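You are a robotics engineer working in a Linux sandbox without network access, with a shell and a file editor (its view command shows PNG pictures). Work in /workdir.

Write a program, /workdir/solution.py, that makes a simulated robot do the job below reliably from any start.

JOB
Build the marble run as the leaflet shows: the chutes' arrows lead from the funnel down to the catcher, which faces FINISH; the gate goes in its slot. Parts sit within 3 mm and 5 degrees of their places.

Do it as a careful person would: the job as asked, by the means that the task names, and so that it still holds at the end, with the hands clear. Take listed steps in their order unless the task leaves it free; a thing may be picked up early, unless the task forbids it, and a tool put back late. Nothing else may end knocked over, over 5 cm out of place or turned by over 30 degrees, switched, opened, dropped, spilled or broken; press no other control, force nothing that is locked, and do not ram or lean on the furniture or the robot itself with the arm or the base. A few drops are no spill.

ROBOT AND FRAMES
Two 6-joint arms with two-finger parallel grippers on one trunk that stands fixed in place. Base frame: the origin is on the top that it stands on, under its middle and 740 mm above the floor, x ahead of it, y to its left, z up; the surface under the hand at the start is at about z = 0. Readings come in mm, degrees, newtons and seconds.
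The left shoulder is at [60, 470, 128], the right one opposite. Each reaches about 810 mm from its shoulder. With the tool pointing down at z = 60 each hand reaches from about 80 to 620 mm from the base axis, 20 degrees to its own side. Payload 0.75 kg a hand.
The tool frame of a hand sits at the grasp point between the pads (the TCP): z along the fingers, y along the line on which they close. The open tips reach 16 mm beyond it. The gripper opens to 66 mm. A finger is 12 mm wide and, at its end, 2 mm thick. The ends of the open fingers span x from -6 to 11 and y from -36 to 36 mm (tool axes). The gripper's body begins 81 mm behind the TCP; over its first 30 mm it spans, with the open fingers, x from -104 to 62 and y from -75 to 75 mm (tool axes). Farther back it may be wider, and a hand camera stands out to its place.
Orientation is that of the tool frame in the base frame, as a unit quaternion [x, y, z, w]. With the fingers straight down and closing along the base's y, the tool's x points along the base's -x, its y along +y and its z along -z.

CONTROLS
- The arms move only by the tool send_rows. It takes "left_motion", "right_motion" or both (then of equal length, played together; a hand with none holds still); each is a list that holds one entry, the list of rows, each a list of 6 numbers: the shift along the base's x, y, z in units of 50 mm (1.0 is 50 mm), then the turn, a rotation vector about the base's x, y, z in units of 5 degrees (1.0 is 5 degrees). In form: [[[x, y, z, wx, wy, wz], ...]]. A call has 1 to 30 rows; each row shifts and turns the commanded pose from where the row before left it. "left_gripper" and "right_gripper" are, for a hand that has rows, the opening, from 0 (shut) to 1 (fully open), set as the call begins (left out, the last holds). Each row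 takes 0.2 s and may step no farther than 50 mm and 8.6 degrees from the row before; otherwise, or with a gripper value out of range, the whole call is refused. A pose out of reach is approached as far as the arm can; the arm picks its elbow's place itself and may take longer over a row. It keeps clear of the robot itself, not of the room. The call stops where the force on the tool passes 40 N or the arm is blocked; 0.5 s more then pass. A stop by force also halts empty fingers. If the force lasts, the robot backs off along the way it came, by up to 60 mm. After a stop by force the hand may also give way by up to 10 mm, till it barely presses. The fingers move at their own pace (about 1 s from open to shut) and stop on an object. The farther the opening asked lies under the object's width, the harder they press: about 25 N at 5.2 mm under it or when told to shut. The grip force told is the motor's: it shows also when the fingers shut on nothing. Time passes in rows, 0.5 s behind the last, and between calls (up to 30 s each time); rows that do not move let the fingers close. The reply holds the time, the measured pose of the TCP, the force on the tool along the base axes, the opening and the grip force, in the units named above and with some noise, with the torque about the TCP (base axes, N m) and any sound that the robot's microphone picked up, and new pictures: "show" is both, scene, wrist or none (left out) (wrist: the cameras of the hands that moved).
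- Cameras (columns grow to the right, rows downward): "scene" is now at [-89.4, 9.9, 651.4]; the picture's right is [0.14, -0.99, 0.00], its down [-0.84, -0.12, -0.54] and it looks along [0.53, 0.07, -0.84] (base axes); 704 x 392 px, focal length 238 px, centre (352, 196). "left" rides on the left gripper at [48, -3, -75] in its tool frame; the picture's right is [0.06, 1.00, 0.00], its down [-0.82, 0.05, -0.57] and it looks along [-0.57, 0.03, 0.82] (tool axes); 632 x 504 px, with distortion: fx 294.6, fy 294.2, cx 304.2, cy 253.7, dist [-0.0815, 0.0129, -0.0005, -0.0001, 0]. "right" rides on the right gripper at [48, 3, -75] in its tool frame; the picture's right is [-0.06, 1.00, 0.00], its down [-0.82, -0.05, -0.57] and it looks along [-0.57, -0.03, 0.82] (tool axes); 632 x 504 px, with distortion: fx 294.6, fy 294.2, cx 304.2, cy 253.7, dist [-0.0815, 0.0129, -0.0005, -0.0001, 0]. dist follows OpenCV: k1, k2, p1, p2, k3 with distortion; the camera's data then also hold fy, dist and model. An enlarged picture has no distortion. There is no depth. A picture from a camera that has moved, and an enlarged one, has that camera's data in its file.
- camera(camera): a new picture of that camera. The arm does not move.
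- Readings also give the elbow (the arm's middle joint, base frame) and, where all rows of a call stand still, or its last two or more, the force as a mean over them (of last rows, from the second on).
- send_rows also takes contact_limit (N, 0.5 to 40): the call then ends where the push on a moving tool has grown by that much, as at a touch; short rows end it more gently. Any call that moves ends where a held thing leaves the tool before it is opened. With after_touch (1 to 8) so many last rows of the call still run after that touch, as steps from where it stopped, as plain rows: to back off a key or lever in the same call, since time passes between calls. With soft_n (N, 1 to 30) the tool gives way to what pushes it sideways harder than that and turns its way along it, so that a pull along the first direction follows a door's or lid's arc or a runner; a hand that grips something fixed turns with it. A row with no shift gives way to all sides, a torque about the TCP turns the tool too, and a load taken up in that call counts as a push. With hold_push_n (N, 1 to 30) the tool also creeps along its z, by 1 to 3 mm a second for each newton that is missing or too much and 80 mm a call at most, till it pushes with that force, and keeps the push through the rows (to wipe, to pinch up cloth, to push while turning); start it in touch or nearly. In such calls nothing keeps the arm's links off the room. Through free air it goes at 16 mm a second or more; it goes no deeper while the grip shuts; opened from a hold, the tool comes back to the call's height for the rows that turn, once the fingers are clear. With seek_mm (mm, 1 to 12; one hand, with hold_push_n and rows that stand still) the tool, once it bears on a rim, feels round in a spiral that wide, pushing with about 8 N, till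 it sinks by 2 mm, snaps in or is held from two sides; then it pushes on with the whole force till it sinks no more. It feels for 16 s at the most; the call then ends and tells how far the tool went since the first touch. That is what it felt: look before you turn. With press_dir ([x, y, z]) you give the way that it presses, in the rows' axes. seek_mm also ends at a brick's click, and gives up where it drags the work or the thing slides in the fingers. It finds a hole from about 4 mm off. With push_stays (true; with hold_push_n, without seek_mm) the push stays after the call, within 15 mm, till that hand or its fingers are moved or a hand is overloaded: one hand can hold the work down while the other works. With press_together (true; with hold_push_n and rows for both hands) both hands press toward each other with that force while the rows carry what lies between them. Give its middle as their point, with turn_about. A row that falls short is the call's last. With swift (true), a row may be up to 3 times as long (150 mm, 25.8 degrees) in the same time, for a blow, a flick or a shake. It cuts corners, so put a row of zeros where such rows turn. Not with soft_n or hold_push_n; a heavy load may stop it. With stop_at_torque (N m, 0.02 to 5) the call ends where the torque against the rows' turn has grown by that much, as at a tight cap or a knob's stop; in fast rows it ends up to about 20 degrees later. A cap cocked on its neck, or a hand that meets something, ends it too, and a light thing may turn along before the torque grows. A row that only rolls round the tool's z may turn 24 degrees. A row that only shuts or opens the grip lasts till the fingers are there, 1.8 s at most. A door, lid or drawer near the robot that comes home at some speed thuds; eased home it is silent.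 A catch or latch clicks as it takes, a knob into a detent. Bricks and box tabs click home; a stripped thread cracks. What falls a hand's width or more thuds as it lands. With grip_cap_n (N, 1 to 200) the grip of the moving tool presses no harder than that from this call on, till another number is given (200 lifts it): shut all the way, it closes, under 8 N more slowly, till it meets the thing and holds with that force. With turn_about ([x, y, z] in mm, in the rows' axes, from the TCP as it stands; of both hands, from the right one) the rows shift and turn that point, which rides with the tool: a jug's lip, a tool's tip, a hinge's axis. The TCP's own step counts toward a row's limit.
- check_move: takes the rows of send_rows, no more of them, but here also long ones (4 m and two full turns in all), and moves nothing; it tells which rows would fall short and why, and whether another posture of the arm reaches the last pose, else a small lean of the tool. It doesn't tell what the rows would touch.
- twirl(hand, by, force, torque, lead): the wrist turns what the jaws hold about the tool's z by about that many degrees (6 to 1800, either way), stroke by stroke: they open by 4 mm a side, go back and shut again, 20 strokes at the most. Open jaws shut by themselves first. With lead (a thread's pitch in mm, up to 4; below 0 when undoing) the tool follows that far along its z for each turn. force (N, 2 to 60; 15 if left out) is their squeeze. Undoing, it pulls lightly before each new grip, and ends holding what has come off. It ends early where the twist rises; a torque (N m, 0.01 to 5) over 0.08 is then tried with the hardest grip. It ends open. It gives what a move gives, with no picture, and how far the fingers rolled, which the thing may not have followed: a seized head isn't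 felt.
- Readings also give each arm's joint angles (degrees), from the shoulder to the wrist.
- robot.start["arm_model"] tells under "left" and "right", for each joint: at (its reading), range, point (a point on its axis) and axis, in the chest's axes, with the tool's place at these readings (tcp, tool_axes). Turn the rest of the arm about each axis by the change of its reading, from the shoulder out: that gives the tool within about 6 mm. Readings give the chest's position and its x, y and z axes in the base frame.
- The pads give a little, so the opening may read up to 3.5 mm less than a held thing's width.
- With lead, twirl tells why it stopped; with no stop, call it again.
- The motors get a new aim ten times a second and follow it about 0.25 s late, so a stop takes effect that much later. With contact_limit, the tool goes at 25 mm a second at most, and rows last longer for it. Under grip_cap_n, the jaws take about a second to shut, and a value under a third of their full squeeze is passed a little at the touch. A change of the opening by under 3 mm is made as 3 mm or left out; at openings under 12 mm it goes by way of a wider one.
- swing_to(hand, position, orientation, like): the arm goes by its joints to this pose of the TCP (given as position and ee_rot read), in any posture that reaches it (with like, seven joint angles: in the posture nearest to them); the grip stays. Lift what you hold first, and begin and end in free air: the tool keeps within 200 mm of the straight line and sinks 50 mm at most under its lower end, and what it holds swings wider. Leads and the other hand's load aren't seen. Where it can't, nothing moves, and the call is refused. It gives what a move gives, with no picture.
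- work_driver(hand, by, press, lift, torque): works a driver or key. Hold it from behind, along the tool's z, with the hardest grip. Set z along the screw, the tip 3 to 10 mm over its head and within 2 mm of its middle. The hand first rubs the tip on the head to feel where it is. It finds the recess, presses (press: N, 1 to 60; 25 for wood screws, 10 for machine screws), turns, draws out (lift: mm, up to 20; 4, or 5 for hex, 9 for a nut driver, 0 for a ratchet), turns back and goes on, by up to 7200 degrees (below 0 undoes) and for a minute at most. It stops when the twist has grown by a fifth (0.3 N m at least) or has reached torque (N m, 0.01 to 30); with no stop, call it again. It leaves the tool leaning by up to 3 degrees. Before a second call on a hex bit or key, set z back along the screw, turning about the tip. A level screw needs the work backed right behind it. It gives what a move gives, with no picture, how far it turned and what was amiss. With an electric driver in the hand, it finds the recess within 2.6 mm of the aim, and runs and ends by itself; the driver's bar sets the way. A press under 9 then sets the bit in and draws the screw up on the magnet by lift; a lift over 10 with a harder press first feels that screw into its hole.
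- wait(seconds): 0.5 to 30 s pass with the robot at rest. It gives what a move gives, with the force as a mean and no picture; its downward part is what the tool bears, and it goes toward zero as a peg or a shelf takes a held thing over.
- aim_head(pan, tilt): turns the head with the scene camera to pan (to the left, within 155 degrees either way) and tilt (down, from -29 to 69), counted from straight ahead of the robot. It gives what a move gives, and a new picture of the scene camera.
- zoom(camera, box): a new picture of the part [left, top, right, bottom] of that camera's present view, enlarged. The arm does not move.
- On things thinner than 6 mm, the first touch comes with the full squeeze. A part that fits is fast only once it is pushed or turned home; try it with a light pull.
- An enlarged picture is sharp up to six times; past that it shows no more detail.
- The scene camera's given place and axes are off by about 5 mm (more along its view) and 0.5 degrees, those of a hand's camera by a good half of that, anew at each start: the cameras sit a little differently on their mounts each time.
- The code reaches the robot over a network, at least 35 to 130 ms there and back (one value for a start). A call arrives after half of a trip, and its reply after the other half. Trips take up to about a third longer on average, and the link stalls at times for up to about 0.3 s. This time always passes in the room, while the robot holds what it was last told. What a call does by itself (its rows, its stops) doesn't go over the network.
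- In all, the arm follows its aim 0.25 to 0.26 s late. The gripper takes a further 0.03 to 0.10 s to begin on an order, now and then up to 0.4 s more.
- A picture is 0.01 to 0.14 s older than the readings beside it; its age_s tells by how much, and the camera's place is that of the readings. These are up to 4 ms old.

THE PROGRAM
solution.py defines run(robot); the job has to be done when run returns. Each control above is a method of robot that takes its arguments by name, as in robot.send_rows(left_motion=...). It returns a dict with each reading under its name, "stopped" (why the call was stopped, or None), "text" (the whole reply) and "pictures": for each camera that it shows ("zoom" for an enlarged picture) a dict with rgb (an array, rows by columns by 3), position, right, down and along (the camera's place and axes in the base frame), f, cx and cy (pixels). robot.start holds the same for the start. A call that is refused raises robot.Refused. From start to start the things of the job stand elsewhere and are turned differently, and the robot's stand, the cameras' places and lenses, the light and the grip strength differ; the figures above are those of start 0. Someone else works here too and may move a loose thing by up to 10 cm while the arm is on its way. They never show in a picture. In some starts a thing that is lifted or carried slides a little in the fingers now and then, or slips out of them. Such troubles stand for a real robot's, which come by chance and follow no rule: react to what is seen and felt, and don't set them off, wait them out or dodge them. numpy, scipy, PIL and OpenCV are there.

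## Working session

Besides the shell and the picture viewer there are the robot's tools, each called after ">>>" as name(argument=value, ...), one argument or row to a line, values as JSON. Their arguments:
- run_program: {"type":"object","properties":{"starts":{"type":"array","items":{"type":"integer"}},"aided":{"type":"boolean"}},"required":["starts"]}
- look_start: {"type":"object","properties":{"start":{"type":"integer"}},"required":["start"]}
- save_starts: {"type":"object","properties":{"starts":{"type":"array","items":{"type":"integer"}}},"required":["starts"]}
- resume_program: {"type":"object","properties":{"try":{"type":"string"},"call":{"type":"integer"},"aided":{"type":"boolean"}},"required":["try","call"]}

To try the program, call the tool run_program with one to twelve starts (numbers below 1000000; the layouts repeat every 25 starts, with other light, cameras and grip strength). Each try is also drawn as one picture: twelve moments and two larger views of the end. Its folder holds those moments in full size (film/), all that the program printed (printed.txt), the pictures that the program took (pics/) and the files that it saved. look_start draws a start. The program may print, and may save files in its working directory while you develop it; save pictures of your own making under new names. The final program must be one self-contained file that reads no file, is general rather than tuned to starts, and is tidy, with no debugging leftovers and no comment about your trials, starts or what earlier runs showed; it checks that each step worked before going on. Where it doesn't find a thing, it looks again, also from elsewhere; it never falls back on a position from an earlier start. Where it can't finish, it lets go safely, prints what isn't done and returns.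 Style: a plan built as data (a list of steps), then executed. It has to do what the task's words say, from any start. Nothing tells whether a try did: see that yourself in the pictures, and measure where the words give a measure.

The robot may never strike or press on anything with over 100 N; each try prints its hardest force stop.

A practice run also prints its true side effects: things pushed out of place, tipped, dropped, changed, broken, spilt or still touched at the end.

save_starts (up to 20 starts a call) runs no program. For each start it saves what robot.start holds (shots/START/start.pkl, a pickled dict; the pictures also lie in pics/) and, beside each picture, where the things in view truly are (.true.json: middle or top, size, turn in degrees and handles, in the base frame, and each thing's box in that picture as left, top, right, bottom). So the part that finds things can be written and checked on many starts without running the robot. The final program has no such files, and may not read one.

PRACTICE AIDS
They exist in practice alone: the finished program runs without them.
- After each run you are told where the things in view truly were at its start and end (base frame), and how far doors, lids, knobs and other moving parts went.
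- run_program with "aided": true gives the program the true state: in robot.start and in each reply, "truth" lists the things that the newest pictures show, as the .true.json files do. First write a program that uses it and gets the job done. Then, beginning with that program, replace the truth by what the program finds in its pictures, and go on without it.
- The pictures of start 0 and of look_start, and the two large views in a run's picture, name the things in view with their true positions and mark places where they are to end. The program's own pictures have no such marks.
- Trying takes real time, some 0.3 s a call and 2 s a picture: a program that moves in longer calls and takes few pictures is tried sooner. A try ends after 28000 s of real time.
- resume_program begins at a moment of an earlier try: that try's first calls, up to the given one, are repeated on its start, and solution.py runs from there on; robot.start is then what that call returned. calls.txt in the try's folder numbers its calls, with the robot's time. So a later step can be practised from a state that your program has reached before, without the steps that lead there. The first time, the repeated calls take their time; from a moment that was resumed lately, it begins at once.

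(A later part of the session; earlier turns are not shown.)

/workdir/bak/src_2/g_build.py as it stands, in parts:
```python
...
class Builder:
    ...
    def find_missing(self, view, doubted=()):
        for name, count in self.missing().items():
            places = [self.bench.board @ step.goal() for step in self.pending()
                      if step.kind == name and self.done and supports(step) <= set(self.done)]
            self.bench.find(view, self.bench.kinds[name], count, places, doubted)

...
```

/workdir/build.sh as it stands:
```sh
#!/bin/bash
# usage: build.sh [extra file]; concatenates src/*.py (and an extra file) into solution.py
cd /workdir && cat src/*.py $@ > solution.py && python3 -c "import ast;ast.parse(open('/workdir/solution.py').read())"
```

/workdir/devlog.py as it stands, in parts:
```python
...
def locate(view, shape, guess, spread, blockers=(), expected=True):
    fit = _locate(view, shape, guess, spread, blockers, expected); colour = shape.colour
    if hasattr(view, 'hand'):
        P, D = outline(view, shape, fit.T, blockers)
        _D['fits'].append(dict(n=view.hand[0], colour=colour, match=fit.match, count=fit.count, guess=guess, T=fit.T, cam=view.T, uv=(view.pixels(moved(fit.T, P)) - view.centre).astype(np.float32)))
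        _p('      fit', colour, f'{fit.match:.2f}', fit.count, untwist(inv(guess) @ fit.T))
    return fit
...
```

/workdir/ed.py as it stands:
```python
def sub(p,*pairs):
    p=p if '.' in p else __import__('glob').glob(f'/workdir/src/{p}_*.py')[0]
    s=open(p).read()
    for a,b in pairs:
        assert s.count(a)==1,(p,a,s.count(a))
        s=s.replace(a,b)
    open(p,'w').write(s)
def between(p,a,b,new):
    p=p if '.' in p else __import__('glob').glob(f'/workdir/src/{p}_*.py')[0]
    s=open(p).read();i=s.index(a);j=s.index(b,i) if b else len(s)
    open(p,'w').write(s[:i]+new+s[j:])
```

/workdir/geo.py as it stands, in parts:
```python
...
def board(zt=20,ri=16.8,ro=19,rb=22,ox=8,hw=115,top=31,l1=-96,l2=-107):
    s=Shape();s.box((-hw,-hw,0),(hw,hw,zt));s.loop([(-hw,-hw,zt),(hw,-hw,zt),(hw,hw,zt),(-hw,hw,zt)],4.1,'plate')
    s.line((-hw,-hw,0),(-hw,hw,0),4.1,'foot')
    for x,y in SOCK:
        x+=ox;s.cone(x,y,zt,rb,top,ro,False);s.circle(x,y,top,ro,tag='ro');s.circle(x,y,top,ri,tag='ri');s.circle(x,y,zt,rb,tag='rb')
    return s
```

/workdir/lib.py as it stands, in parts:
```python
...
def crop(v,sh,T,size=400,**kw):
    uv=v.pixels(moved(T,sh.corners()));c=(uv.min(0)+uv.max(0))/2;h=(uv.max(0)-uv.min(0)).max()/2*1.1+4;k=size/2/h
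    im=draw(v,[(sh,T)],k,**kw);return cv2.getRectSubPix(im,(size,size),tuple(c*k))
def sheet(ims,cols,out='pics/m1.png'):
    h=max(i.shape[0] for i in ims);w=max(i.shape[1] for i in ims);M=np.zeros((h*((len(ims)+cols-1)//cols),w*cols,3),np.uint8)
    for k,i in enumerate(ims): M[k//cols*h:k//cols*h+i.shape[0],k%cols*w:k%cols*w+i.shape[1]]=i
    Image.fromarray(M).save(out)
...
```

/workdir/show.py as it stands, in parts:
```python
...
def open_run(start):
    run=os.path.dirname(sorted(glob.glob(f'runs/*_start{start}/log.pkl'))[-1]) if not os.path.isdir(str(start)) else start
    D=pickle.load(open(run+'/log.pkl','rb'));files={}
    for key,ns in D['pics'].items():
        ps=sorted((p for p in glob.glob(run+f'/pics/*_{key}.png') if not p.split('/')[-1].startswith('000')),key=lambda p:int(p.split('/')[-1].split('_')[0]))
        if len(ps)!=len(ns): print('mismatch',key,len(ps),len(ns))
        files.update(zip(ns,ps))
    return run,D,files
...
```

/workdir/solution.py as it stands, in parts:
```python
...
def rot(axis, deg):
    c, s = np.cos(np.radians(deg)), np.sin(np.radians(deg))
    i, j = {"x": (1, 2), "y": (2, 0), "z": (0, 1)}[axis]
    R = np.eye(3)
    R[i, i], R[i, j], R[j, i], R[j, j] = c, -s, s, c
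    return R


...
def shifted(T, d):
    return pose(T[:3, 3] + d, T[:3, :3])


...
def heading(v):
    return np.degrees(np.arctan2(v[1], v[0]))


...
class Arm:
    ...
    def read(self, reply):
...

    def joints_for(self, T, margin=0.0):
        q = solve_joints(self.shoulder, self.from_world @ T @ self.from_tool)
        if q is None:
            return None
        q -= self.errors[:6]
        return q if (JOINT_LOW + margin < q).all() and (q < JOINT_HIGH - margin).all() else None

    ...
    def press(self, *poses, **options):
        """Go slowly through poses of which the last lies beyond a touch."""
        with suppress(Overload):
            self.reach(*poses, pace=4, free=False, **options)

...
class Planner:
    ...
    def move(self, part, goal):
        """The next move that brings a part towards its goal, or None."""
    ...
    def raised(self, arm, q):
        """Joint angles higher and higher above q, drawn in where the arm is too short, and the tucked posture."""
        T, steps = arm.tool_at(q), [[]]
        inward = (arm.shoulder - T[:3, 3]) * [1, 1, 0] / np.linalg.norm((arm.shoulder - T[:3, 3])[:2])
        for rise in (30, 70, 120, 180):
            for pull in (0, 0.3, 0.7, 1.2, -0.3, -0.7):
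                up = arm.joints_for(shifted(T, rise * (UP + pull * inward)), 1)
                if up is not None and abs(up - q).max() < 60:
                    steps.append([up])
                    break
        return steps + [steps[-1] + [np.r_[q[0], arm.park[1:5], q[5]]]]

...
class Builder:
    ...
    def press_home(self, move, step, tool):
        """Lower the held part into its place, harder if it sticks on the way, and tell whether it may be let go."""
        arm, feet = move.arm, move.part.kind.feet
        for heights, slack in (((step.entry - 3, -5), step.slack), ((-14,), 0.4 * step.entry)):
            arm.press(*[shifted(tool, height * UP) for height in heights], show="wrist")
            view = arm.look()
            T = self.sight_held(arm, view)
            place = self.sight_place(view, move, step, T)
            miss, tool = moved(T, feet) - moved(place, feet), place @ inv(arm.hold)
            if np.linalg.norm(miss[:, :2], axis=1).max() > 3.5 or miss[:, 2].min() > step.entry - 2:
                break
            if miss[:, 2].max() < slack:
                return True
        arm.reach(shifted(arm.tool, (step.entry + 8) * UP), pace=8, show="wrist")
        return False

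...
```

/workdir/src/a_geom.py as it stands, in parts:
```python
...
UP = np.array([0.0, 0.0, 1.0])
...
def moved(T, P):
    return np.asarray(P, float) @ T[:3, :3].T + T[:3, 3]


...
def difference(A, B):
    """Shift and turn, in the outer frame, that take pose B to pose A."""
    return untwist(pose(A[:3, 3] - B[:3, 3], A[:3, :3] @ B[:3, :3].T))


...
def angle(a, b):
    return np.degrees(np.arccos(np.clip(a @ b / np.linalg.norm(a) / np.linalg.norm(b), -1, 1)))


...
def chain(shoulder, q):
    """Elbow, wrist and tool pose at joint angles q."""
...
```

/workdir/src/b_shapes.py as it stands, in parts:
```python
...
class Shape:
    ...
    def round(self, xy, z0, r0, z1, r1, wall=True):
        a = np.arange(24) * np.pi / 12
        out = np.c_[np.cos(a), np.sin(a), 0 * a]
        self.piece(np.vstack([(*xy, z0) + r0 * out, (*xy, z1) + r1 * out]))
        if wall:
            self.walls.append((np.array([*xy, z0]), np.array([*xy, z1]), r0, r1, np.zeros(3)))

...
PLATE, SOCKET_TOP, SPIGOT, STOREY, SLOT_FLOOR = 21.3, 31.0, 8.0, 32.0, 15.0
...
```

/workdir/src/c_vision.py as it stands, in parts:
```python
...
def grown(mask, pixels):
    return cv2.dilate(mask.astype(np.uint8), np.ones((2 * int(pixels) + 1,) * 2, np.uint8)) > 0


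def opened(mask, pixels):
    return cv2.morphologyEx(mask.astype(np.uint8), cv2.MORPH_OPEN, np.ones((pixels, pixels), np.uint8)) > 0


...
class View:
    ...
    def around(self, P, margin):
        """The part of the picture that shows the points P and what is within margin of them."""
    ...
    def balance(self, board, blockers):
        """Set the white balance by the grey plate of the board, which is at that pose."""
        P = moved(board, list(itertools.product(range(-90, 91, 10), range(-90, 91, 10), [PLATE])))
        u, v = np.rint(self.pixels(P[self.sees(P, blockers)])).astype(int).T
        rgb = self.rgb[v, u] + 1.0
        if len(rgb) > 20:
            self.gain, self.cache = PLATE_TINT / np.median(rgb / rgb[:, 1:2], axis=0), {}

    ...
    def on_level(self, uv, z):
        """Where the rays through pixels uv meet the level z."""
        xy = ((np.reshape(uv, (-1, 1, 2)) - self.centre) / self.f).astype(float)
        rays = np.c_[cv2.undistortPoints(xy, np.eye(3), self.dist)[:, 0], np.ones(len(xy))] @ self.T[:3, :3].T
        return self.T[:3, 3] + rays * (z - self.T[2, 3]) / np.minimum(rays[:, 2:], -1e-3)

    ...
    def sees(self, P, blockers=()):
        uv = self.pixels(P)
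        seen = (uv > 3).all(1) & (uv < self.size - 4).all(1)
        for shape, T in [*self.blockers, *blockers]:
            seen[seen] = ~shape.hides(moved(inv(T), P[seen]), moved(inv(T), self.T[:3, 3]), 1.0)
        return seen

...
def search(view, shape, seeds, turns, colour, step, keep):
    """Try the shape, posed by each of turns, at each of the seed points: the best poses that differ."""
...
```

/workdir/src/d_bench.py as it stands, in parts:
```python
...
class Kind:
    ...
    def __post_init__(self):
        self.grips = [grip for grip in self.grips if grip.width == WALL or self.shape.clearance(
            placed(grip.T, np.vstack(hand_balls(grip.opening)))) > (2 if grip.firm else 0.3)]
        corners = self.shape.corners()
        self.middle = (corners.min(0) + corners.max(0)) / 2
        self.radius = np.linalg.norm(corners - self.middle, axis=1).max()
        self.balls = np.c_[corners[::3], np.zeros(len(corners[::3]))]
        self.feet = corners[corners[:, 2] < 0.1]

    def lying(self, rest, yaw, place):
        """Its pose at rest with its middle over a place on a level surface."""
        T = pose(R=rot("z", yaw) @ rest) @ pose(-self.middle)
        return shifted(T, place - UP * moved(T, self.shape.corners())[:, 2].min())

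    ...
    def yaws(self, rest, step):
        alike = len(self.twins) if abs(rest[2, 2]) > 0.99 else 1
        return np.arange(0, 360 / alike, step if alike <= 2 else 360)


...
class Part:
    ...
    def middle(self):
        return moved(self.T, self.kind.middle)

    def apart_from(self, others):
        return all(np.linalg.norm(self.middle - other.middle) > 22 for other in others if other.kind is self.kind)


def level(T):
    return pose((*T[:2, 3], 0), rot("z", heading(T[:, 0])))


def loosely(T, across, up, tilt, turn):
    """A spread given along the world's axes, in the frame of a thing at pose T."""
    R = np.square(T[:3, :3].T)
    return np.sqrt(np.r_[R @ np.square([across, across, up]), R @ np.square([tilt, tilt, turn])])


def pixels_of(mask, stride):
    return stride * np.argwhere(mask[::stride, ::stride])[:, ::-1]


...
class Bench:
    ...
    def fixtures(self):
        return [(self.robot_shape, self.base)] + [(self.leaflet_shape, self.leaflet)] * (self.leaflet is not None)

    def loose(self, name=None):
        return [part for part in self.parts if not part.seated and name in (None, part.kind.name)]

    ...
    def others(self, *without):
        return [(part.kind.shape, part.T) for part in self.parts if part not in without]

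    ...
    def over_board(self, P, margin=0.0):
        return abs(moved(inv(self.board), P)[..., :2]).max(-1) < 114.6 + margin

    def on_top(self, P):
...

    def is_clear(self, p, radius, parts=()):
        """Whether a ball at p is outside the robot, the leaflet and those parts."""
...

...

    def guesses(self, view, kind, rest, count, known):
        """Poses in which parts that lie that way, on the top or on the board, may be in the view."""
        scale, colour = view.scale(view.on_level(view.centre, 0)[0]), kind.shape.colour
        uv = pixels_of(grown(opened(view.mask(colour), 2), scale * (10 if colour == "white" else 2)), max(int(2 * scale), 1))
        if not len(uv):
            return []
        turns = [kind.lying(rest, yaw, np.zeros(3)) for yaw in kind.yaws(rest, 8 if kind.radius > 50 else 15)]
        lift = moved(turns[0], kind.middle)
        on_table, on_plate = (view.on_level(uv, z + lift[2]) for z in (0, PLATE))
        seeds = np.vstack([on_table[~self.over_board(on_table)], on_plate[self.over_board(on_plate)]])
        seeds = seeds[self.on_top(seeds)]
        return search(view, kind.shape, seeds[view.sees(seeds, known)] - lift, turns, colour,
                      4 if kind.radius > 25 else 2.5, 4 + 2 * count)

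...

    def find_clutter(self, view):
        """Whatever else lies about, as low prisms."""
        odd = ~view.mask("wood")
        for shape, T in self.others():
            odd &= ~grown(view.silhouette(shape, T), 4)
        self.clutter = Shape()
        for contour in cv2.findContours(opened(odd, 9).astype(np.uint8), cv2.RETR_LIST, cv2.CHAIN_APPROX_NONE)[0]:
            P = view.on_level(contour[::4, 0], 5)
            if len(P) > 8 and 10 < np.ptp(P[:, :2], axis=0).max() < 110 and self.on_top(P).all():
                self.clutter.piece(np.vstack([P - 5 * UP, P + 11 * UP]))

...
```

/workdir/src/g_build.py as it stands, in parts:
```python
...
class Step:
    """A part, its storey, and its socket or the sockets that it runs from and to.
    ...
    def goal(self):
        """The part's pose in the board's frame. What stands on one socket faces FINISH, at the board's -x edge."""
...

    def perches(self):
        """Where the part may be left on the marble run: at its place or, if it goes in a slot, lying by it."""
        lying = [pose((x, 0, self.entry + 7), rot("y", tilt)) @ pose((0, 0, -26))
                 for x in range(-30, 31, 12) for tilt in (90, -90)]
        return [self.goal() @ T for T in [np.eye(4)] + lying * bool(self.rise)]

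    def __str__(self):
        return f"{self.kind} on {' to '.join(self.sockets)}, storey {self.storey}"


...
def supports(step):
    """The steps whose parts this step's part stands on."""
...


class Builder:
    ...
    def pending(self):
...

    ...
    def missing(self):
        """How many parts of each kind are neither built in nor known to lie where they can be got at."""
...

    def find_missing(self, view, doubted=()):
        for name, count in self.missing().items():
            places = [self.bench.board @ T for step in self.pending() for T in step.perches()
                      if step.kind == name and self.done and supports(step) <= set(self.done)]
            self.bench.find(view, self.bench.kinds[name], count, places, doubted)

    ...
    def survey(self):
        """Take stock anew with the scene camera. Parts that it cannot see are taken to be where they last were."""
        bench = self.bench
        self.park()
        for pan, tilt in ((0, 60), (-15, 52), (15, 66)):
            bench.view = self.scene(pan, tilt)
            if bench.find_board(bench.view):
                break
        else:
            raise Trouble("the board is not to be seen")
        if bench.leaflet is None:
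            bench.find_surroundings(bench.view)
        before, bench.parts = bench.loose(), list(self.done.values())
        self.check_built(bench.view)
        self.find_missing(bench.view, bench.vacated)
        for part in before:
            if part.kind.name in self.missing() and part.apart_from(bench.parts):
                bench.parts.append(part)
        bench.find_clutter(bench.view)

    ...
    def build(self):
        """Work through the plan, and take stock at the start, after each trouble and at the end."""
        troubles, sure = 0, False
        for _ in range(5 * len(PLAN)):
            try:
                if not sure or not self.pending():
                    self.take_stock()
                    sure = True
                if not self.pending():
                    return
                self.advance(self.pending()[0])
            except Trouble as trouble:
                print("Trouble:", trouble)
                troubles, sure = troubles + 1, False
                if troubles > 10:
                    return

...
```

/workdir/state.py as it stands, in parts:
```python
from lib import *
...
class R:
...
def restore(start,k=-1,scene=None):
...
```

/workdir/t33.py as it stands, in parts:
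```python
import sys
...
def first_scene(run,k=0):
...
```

View /workdir/pics/m1.png

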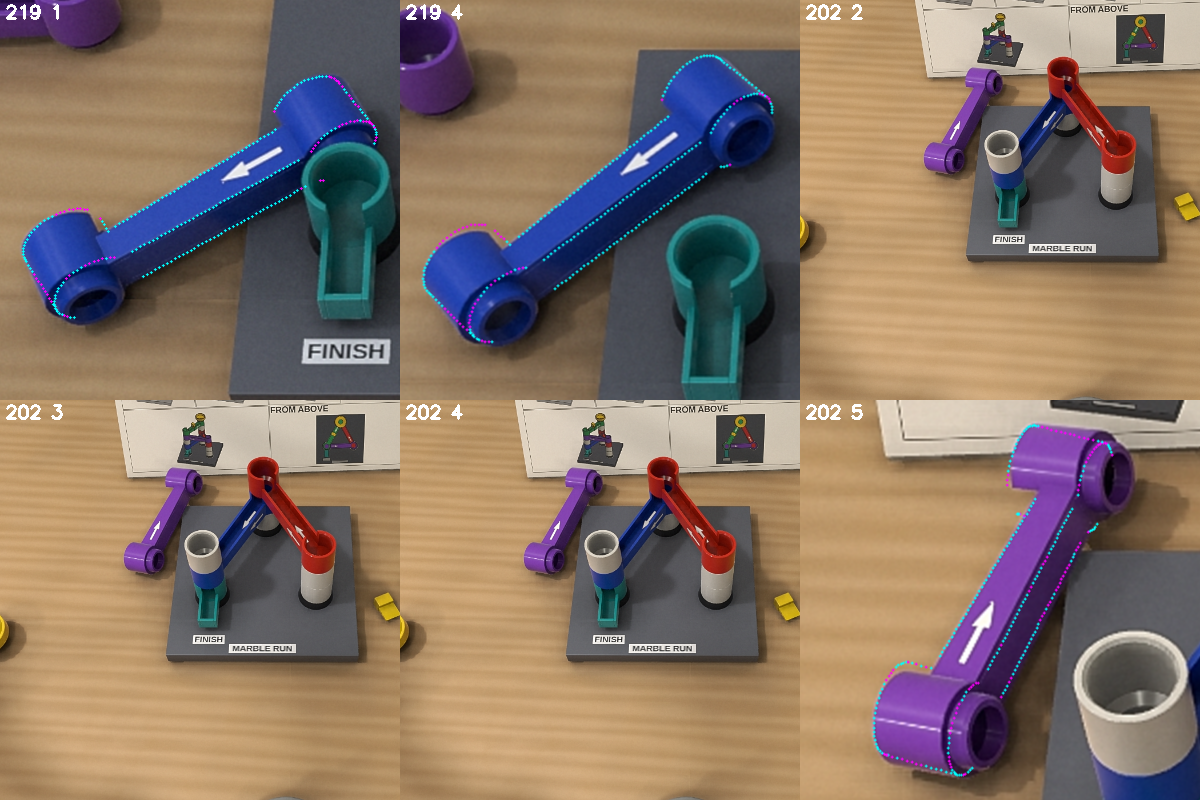

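```bash
cd /workdir && python3 - <<'E'
from ed import *
between('d','    def guesses(self, view','    def find_clutter','''    def guesses(self, view, kind, rest, count, known, places):
        """Poses in which parts that lie that way may be in the view: on the top, on the board or atop the places."""
        scale, colour = view.scale(view.on_level(view.centre, 0)[0]), kind.shape.colour
        mask = grown(opened(view.mask(colour), 2), scale * (10 if colour == "white" else 2))
        uv = pixels_of(mask, max(int(2 * scale), 1))
        if not len(uv):
            return []
        turns = [kind.lying(rest, yaw, np.zeros(3)) for yaw in kind.yaws(rest, 8 if kind.radius > 50 else 15)]
        lift = moved(turns[0], kind.middle)
        on_table, on_plate = (view.on_level(uv, z + lift[2]) for z in (0, PLATE))
        seeds = [on_table[~self.over_board(on_table)], on_plate[self.over_board(on_plate)]]
        for place in places:
            atop = view.on_level(uv, place[2, 3] + SPIGOT - 1 + lift[2])
            seeds.append(atop[np.linalg.norm(atop[:, :2] - place[:2, 3], axis=1) < 35])
        seeds = np.vstack(seeds)
        seeds = seeds[self.on_top(seeds)]
        return search(view, kind.shape, seeds[view.sees(seeds, known)] - lift, turns, colour,
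                      4 if kind.radius > 25 else 2.5, 4 + 2 * count)

    def candidates(self, view, kind, rests, count, places):
        """Merits and poses of parts that may lie in those ways; a doubtful one may also be leaning on something."""
        known = self.fixtures() + self.others()

        def fit_near(T, *spread):
            local = view.around(moved(T, kind.middle), kind.radius + 3 * spread[0] + 16)
            return locate(local, kind.shape, T, loosely(T, *spread), known, False)

        guesses = [T for rest in rests for T in self.guesses(view, kind, rest, count, known, places)]
        flat = sorted((fit_near(T, 3, 1.5, 0.7, 5) for T in [*guesses, *places]), key=lambda fit: -fit.match)
        leaning = [fit_near(fit.T, 7, 7, 8, 6) for fit in flat[:count + 3] if 0.25 < fit.match < 0.85]
        return [(fit.match, fit.T) for fit in flat] + [(fit.match - 0.08, fit.T) for fit in leaning]

    def find(self, view, kind, count, places=(), doubted=()):
        """Add up to count parts of a kind from the view, passing over those that are like the doubted ones."""
        found, candidates = [], []
        for rests, least in ((kind.rests[:1], 0.75), (kind.rests[1:], 0.62)):
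            if len(found) < count:
                candidates += self.candidates(view, kind, rests, count - len(found), places)
            for merit, T in sorted(candidates, key=lambda candidate: -candidate[0]):
                part = Part(kind, T)
                if (merit > least and len(found) < count and self.is_clear(part.middle, 3)
                        and part.apart_from([*self.parts, *doubted], view)):
                    found.append(part)
                    self.parts.append(part)
        return found

''')
between('d','    def apart_from','def level','''    def apart_from(self, others, view):
        """Whether no part of its kind is where it is, or right before or behind it in the view."""
        ray = (self.middle - view.T[:3, 3]) / np.linalg.norm(self.middle - view.T[:3, 3])
        offsets = [other.middle - self.middle for other in others if other.kind is self.kind]
        return all(np.linalg.norm(d) > 22 and np.linalg.norm(np.cross(d, ray)) > 10 for d in offsets)


''')
between('g','    def perches(self):','    def __str__','')
sub('g',('''[self.bench.board @ T for step in self.pending() for T in step.perches()
''','''[self.bench.board @ step.goal() for step in self.pending()
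'''),('part.apart_from(bench.parts)','part.apart_from(bench.parts, bench.view)'),('if troubles > 10:','if troubles > 14:'))
E
cat > t65.py <<'E'
import sys,time
from state import *
from t33 import first_scene
ims=[]
for start,ks in ((219,(1,4,5,7,10)),(202,(1,2,5,6)),(210,(1,2,3)),(221,(1,2,3))):
    run,D,files=open_run(start)
    for k in ks:
        sc=D['scenes'][k];v=first_scene(run,k);v.T=sc[1];B=restore(start,[i for i,s in enumerate(D['states']) if s['n']<=sc[0]][-1],scene=k);b=B.bench;b.parts=list(B.done.values());v.balance(b.board,b.others())
        t=time.time();B.find_missing(v);odd=[p for p in b.loose() if p.middle[2]>26 or (p.T[2,2]<.995 and p.kind.name!='gate')]
        print(start,k,f'{time.time()-t:.0f}s',B.missing(),[(p.kind.name,np.round(p.middle).tolist(),round(angle(p.T[:3,2],UP))) for p in odd],flush=True)
        ims+=[crop(v,p.kind.shape,p.T,250) for p in odd]
sheet(ims,6)
E
python3 t65.py
```

```text
219 1 26s {} [('blue chute', [324.0, 163.0, 26.0], 90)]
219 4 24s {} [('blue chute', [362.0, 148.0, 30.0], 96)]
219 5 27s {'column': 1} []
219 7 28s {'column': 1} []
219 10 28s {'column': 1} [('column', [293.0, -173.0, 20.0], 90)]
202 1 31s {} [('column', [19.0, -334.0, 19.0], 90)]
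202 2 30s {} [('purple chute', [427.0, 169.0, 21.0], 102), ('column', [19.0, -334.0, 19.0], 90)]
202 5 30s {} [('purple chute', [427.0, 169.0, 22.0], 102), ('column', [19.0, -334.0, 19.0], 90)]
202 6 29s {} [('purple chute', [427.0, 169.0, 21.0], 102), ('column', [19.0, -334.0, 19.0], 90)]
210 1 16s {} []
210 2 16s {} []
210 3 2s {} []
221 1 18s {} []
221 2 20s {} [('catcher', [104.0, 83.0, 15.0], 90)]
221 3 21s {} [('catcher', [104.0, 83.0, 15.0], 90)]
```

View /workdir/pics/m1.png

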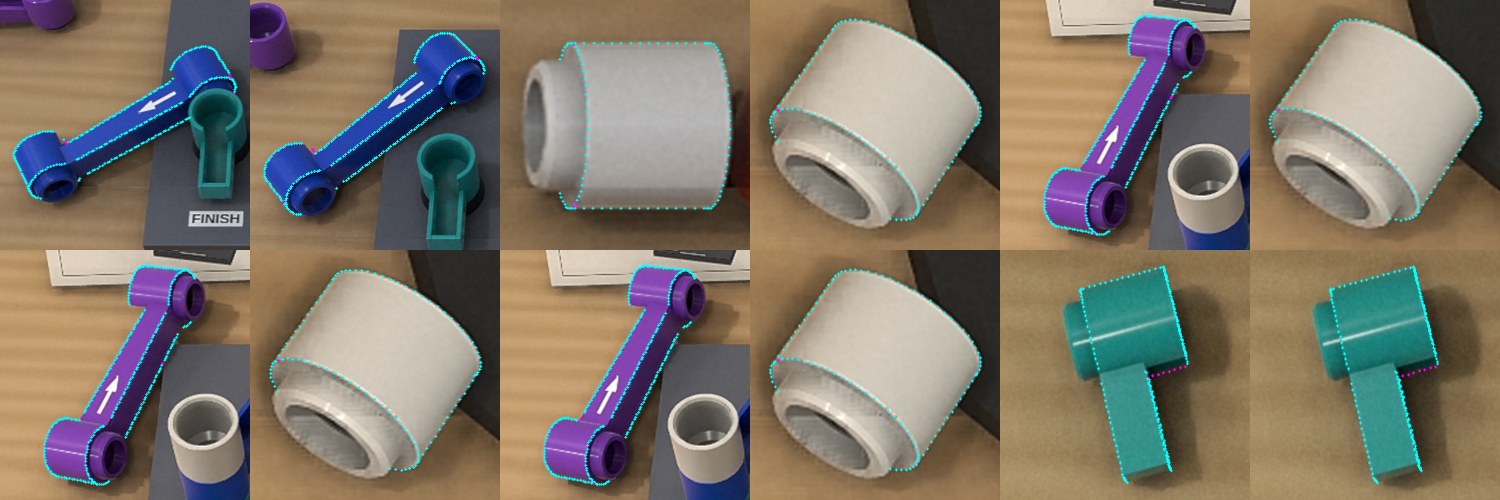

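```bash
cd /workdir && cat > t66.py <<'E'
import sys,time
from state import *
from t33 import first_scene
ims=[];start=219
run,D,files=open_run(start)
for k in (5,10):
    sc=D['scenes'][k];v=first_scene(run,k);v.T=sc[1];B=restore(start,[i for i,s in enumerate(D['states']) if s['n']<=sc[0]][-1],scene=k);b=B.bench;v.balance(b.board,b.others())
    b.parts=[p for p in b.parts if p.seated or p.T[2,2]>.9 or p.middle[2]<25];K=b.kinds['column'];place=b.board@Step('column',1,'B').goal()
    for m,T in sorted(b.candidates(v,K,K.rests[1:],1,[place]),key=lambda c:-c[0])[:6]:
        print(k,round(m,2),moved(T,K.middle),round(angle(T[:3,2],UP)));ims.append(crop(v,K.shape,T,250))
sheet(ims,6)
E
python3 t66.py
```

```text
5 0.55 [307.65 -37.    81.08] 90
5 0.55 [304.88 -36.03  85.44] 75
5 0.55 [293.72 -35.28  81.55] 180
5 0.54 [297.96 -35.08  75.12] 180
5 0.52 [314.88 -32.19  81.09] 102
5 0.49 [316.1  -31.54  81.1 ] 90
10 0.94 [149.8  -28.44  21.24] 180
10 0.62 [308.23 -35.21  84.56] 76
10 0.59 [308.02 -37.15  81.24] 90
10 0.57 [294.6  -34.7   81.11] 180
10 0.54 [314.77 -32.54  81.34] 90
10 0.53 [301.   -35.35  70.85] 180
```

View /workdir/pics/m1.png

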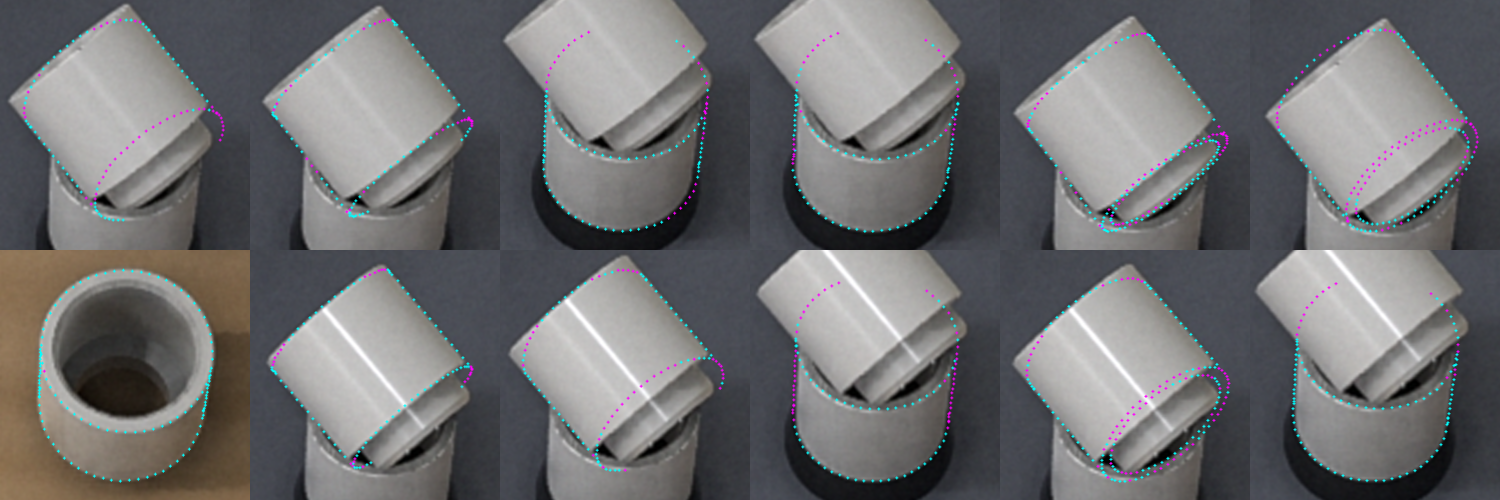

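```bash
cd /workdir && python3 - <<'E'
from ed import *
between('d','        guesses = [T for rest in rests for T in self.guesses(view, kind, rest, count, known, places)]','    def find_clutter','''        def leaning(fit):
            for _ in range(3):
                last, fit = fit, fit_near(fit.T, 7, 7, 9, 6)
                if not last.match + 0.03 < fit.match < 0.9:
                    break
            return fit.match - 0.12, fit.T

        guesses = [T for rest in rests for T in self.guesses(view, kind, rest, count, known, places)]
        flat = sorted((fit_near(T, 3, 1.5, 0.7, 5) for T in [*guesses, *places]), key=lambda fit: -fit.match)
        doubtful = [fit for fit in flat[:count + 3] if 0.25 < fit.match < 0.8]
        return sorted([*((fit.match, fit.T) for fit in flat), *map(leaning, doubtful)], key=lambda pair: -pair[0])

    def find(self, view, kind, count, places=(), doubted=()):
        """Add up to count parts of a kind from the view, passing over those that are like the doubted ones."""
        found = []
        for rests in (kind.rests[:1], kind.rests[1:]):
            for merit, T in self.candidates(view, kind, rests, count - len(found), places) if len(found) < count else ():
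                part = Part(kind, T)
                if (merit > 0.62 and len(found) < count and self.is_clear(part.middle, 3)
                        and part.apart_from([*self.parts, *doubted], view)):
                    found.append(part)
                    self.parts.append(part)
        return found

''')
E
python3 t66.py; python3 t65.py
```

```text
5 0.74 [320.11 -28.63  81.95] 119
5 0.67 [308.   -33.63  87.24] 68
5 0.55 [307.65 -37.    81.08] 90
5 0.55 [293.72 -35.28  81.55] 180
5 0.52 [303.12 -35.58  66.9 ] 180
5 0.49 [316.1  -31.54  81.1 ] 90
10 0.94 [149.8  -28.44  21.24] 180
10 0.81 [311.26 -33.8   83.4 ] 68
10 0.79 [319.91 -28.76  82.02] 112
10 0.59 [308.02 -37.15  81.24] 90
10 0.57 [294.6  -34.7   81.11] 180
10 0.54 [304.5  -35.67  65.27] 179
219 1 25s {} [('blue chute', [324.0, 163.0, 26.0], 90)]
219 4 25s {} [('blue chute', [363.0, 148.0, 28.0], 96)]
219 5 27s {} [('column', [320.0, -29.0, 82.0], 119)]
219 7 26s {} [('column', [310.0, -33.0, 86.0], 66)]
219 10 25s {} [('column', [293.0, -173.0, 20.0], 90), ('column', [311.0, -34.0, 83.0], 68)]
202 1 30s {} [('column', [19.0, -334.0, 19.0], 90)]
202 2 18s {} [('purple chute', [427.0, 169.0, 21.0], 102)]
202 5 31s {} [('purple chute', [427.0, 169.0, 21.0], 102), ('column', [19.0, -334.0, 19.0], 90)]
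202 6 18s {} [('purple chute', [427.0, 169.0, 21.0], 102)]
210 1 18s {} []
210 2 16s {} []
210 3 2s {} []
221 1 19s {} []
221 2 22s {} [('catcher', [104.0, 83.0, 15.0], 90)]
221 3 21s {} [('catcher', [104.0, 83.0, 15.0], 90)]
```

```bash
cd /workdir && cat > t67.py <<'E'
import sys,time
from state import *
from t33 import first_scene
ims=[];start=202
run,D,files=open_run(start)
for k in (2,6):
    sc=D['scenes'][k];v=first_scene(run,k);v.T=sc[1];B=restore(start,[i for i,s in enumerate(D['states']) if s['n']<=sc[0]][-1],scene=k);b=B.bench;b.parts=list(B.done.values());v.balance(b.board,b.others())
    K=b.kinds['column'];places=[b.board@s.goal() for s in B.pending() if s.kind=='column' and supports(s)<=set(B.done)];print(B.missing(),len(places))
    for m,T in b.candidates(v,K,K.rests[:1],1,places)[:3]:
        print(k,round(m,2),moved(T,K.middle),round(angle(T[:3,2],UP)));ims.append(crop(v,K.shape,T,250))
sheet(ims,6)
E
python3 t67.py
```

```text
{'purple chute': 1, 'column': 1, 'green chute': 1, 'gate': 1, 'funnel': 1} 1
2 0.58 [533.6  129.58  19.33] 0
2 0.52 [536.2  130.62  16.46] 2
2 0.49 [  16.67 -328.59   28.1 ] 17
{'purple chute': 1, 'column': 1, 'green chute': 1, 'gate': 1, 'funnel': 1} 1
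6 0.62 [533.42 129.69  19.34] 0
6 0.51 [536.19 130.4   26.22] 15
6 0.51 [  16.52 -328.12   28.97] 17
```

View /workdir/pics/m1.png

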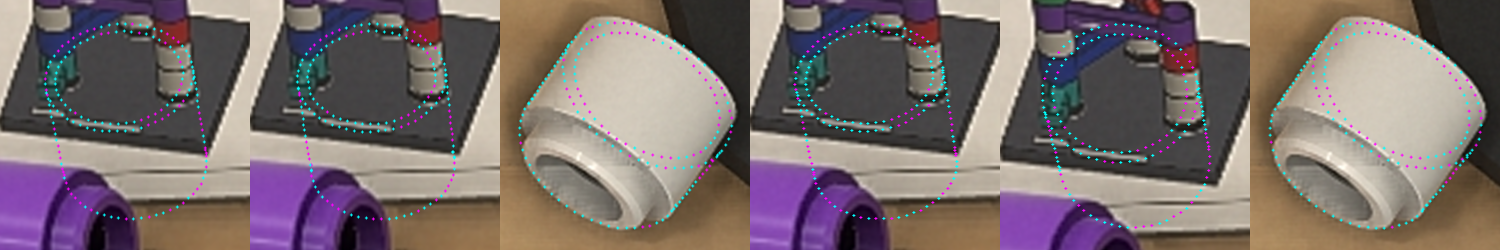

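```bash
cd /workdir && python3 - <<'E'
from ed import *
sub('d',('''        self.radius = np.linalg.norm(corners - self.middle, axis=1).max()
''','''        self.radius, self.girth = np.linalg.norm(corners - self.middle, axis=1).max(), np.ptp(corners, axis=0).min()
'''),('self.is_clear(part.middle, 3)','self.is_clear(part.middle, kind.girth / 2 - 6)'))
E
cat > t68.py <<'E'
from lib import *
from show import open_run
X=[];Y=[]
for s in (219,210,202,221):
    run,D,files=open_run(s);X=[];Y=[]
    for side,n,q,aim,sag,F,Tq,gap in D['forces']:
        if aim is None or q[2]<40: continue
        T=chain(np.zeros(3),q)[2];J=np.array([difference(chain(np.zeros(3),q+.01*e)[2],T)/.01 for e in np.eye(6)])
        tau=J[:,:3]@F*57.3/1000+J[:,3:]@Tq
        X.append(aim-q-sag);Y.append(tau)
    X=np.array(X);Y=np.array(Y)
    print(s,len(X),'K Nm/rad',np.array([-(X[:,j]@Y[:,j])/(X[:,j]@X[:,j])*57.3 for j in range(6)]),'inverse',np.array([-(Y[:,j]@Y[:,j])/(X[:,j]@Y[:,j])*57.3 for j in range(6)]))
E
python3 t68.py
```

```text
219 215 K Nm/rad [ 18.99  89.4  145.05  10.44 -24.06   0.68] inverse [ 371.79  192.9   322.07  332.19 -947.64   34.47]
210 217 K Nm/rad [  5.13  64.1  172.36  -3.72 -13.44   0.14] inverse [  922.81   227.53   462.71  -230.41 -2519.4    142.39]
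202 304 K Nm/rad [  6.5   50.37 138.14   0.48  -9.56   0.06] inverse [  832.96   202.07   347.08  3245.41 -2921.54   375.31]
221 224 K Nm/rad [  6.58  67.19 145.63  -0.35  -8.2   -0.14] inverse [ 1137.01   203.72   338.88 -3953.79 -3046.33  -203.66]
```

```bash
cd /workdir && python3 - <<'E'
from ed import *
sub('e',('''    def joints_for(self, T, margin=0.0):''','''    def inward(self, T):
        """The level direction from a pose towards the shoulder."""
        return rot("z", heading(self.shoulder - T[:3, 3]))[:, 0]

    def joints_for(self, T, margin=0.0):'''))
sub('f',('''        inward = (arm.shoulder - T[:3, 3]) * [1, 1, 0] / np.linalg.norm((arm.shoulder - T[:3, 3])[:2])
''',''),('rise * (UP + pull * inward)','rise * (UP + pull * arm.inward(T))'))
sub('g',('''        """Lower the held part into its place, harder if it sticks on the way, and tell whether it may be let go."""
        arm, feet = move.arm, move.part.kind.feet
        for heights, slack in (((step.entry - 3, -5), step.slack), ((-14,), 0.4 * step.entry)):
            arm.press(*[shifted(tool, height * UP) for height in heights], show="wrist")
''','''        """Lower the held part into its place, harder if it sticks on the way, and tell whether it may be let go.

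        A soft arm that is aimed far down also pushes outward, so the harder press is aimed a little inward.
        """
        arm, feet = move.arm, move.part.kind.feet
        gently, harder = [(step.entry - 3) * UP, -5 * UP], [-14 * UP + 4 * arm.inward(tool)]
        for shifts, slack in ((gently, step.slack), (harder, 0.4 * step.entry)):
            arm.press(*[shifted(tool, shift) for shift in shifts], show="wrist")
'''))
E
./build.sh && awk 'length>120{print FILENAME":"FNR": "$0}' src/*.py; python3 - <<'E'
import ast,re,collections
s=open('/workdir/solution.py').read();t=ast.parse(s)
names=[n.name for n in ast.walk(t) if isinstance(n,(ast.FunctionDef,ast.ClassDef))]+[x.id for n in t.body if isinstance(n,ast.Assign) for tg in n.targets for x in ast.walk(tg) if isinstance(x,ast.Name)]
print([n for n in set(names) if len(re.findall(r'\b'+n+r'\b',s))<2])
attrs=collections.Counter(n.attr for n in ast.walk(t) if isinstance(n,ast.Attribute) and isinstance(n.ctx,ast.Load))
print({n.attr for n in ast.walk(t) if isinstance(n,ast.Attribute) and isinstance(n.ctx,ast.Store) and not attrs[n.attr]})
for f in ast.walk(t):
    if isinstance(f,ast.FunctionDef):
        st={n.id for n in ast.walk(f) if isinstance(n,ast.Name) and isinstance(n.ctx,ast.Store)}|{a.arg for a in f.args.args};ld={n.id for n in ast.walk(f) if isinstance(n,ast.Name) and isinstance(n.ctx,ast.Load)}
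        if st-ld-{'_','self'}: print(f.name,st-ld-{'_','self'})
E
```

```text
src/b_shapes.py:193:     s.line(*[(x, y, z) for x, y, z in ((0, -210, 2), (0, 210, 2), (134, 210, 265), (134, -210, 265), (0, -210, 2))], step=6)
src/d_bench.py:112:              grips((0, 0, 24), 38, [0], leans + [-60]) + grips((0, 0, 24), 38, [0], from_below + both_ways(90), firm=False)
src/d_bench.py:116:               for grip in grips((0, 0, 26), width, [yaw], (-55, -60, -65, -70), depth=13.5, plainest=-65, oddness=yaw / 45)
src/d_bench.py:161:     """The best fit of a part near one of the guesses (pose, spread); a later one that differs has to be clearly better."""
src/d_bench.py:222:         return all(shape.clearance(np.r_[moved(inv(T), p), radius][None]) > 0 for shape, T in [*self.fixtures(), *parts])
src/d_bench.py:310:             for merit, T in self.candidates(view, kind, rests, count - len(found), places) if len(found) < count else ():
src/e_arm.py:60:         """errors: of the joints (6), the camera's mount (6) and the base (5); lens: the camera in the fingers' frame."""
src/f_plan.py:80:                 failed = sum(who is arm and np.linalg.norm(difference(tool, where)) < 25 for who, where in self.failures)
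src/f_plan.py:107:         """Of the arms and grips that cost so much at a move's other end, the best one: (cost, arm, grip, stance at T)."""
src/f_plan.py:151:             onward = {(arm, grip): 20 + 8 * slant for arm in self.arms for grip, slant in slants.items() if slant < 0.55}
src/g_build.py:153:                     closer = locate(view, bench.board_shape, fit.T, shrink * spread / (1 + len(arm.sights)), bench.others())
src/g_build.py:199:         blockers = [(part.kind.shape, T)] + [(other.kind.shape, other.T) for other in bench.loose() if other is not part]
['__post_init__', '__str__']
{'force'}
```

```bash
cd /workdir && cat build.sh && wc -l src/*.py && awk 'length > 120 {print FILENAME":"FNR": "length}' src/*.py && grep -n "\.force\b" src/*.py devlog.py devdrop.py; cat ed.py
```

```text
#!/bin/bash
# usage: build.sh [extra file]; concatenates src/*.py (and an extra file) into solution.py
cd /workdir && cat src/*.py $@ > solution.py && python3 -c "import ast;ast.parse(open('/workdir/solution.py').read())"
  107 src/a_geom.py
  251 src/b_shapes.py
  293 src/c_vision.py
  338 src/d_bench.py
  228 src/e_arm.py
  233 src/f_plan.py
  435 src/g_build.py
 1885 total
src/b_shapes.py:193: 124
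src/d_bench.py:112: 123
src/d_bench.py:116: 123
src/d_bench.py:161: 123
src/d_bench.py:222: 121
src/d_bench.py:310: 121
src/e_arm.py:60: 121
src/f_plan.py:80: 121
src/f_plan.py:107: 122
src/f_plan.py:151: 121
src/g_build.py:153: 124
src/g_build.py:199: 121
src/e_arm.py:53:        self.force = np.array(reply.get(self.side + "_mean force", reply[self.side + "_contact_force"]))
devlog.py:74:_wrap(Arm, 'reach', lambda arm, r, t, *poses, **k: k.get('free') is False and _p('   pressed', difference(arm.tool, poses[-1])[:3], 'F', arm.force))
devlog.py:84:_wrap(Arm, 'send', lambda a, r, t, *x, **k: _D['forces'].append((a.side, _S['n'], a.q, solve_joints(a.shoulder, a.aim), give(a.q)[0] + a.sag, a.force, np.array(_S['last'].get(a.side + '_wrist_torque', [0, 0, 0])), a.gap)))
devlog.py:93:_wrap(Arm, 'falls_short', lambda a, r, t, goal: r and _p('  SHORT', goal - a.q, (a.tool_at(goal) - a.tool)[:3, 3], 'F', a.force, _S['last']['text'][:0]))
def sub(p,*pairs):
    p=p if '.' in p else __import__('glob').glob(f'/workdir/src/{p}_*.py')[0]
    s=open(p).read()
    for a,b in pairs:
        assert s.count(a)==1,(p,a,s.count(a))
        s=s.replace(a,b)
    open(p,'w').write(s)
def between(p,a,b,new):
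    p=p if '.' in p else __import__('glob').glob(f'/workdir/src/{p}_*.py')[0]
    s=open(p).read();i=s.index(a);j=s.index(b,i) if b else len(s)
    open(p,'w').write(s[:i]+new+s[j:])
```

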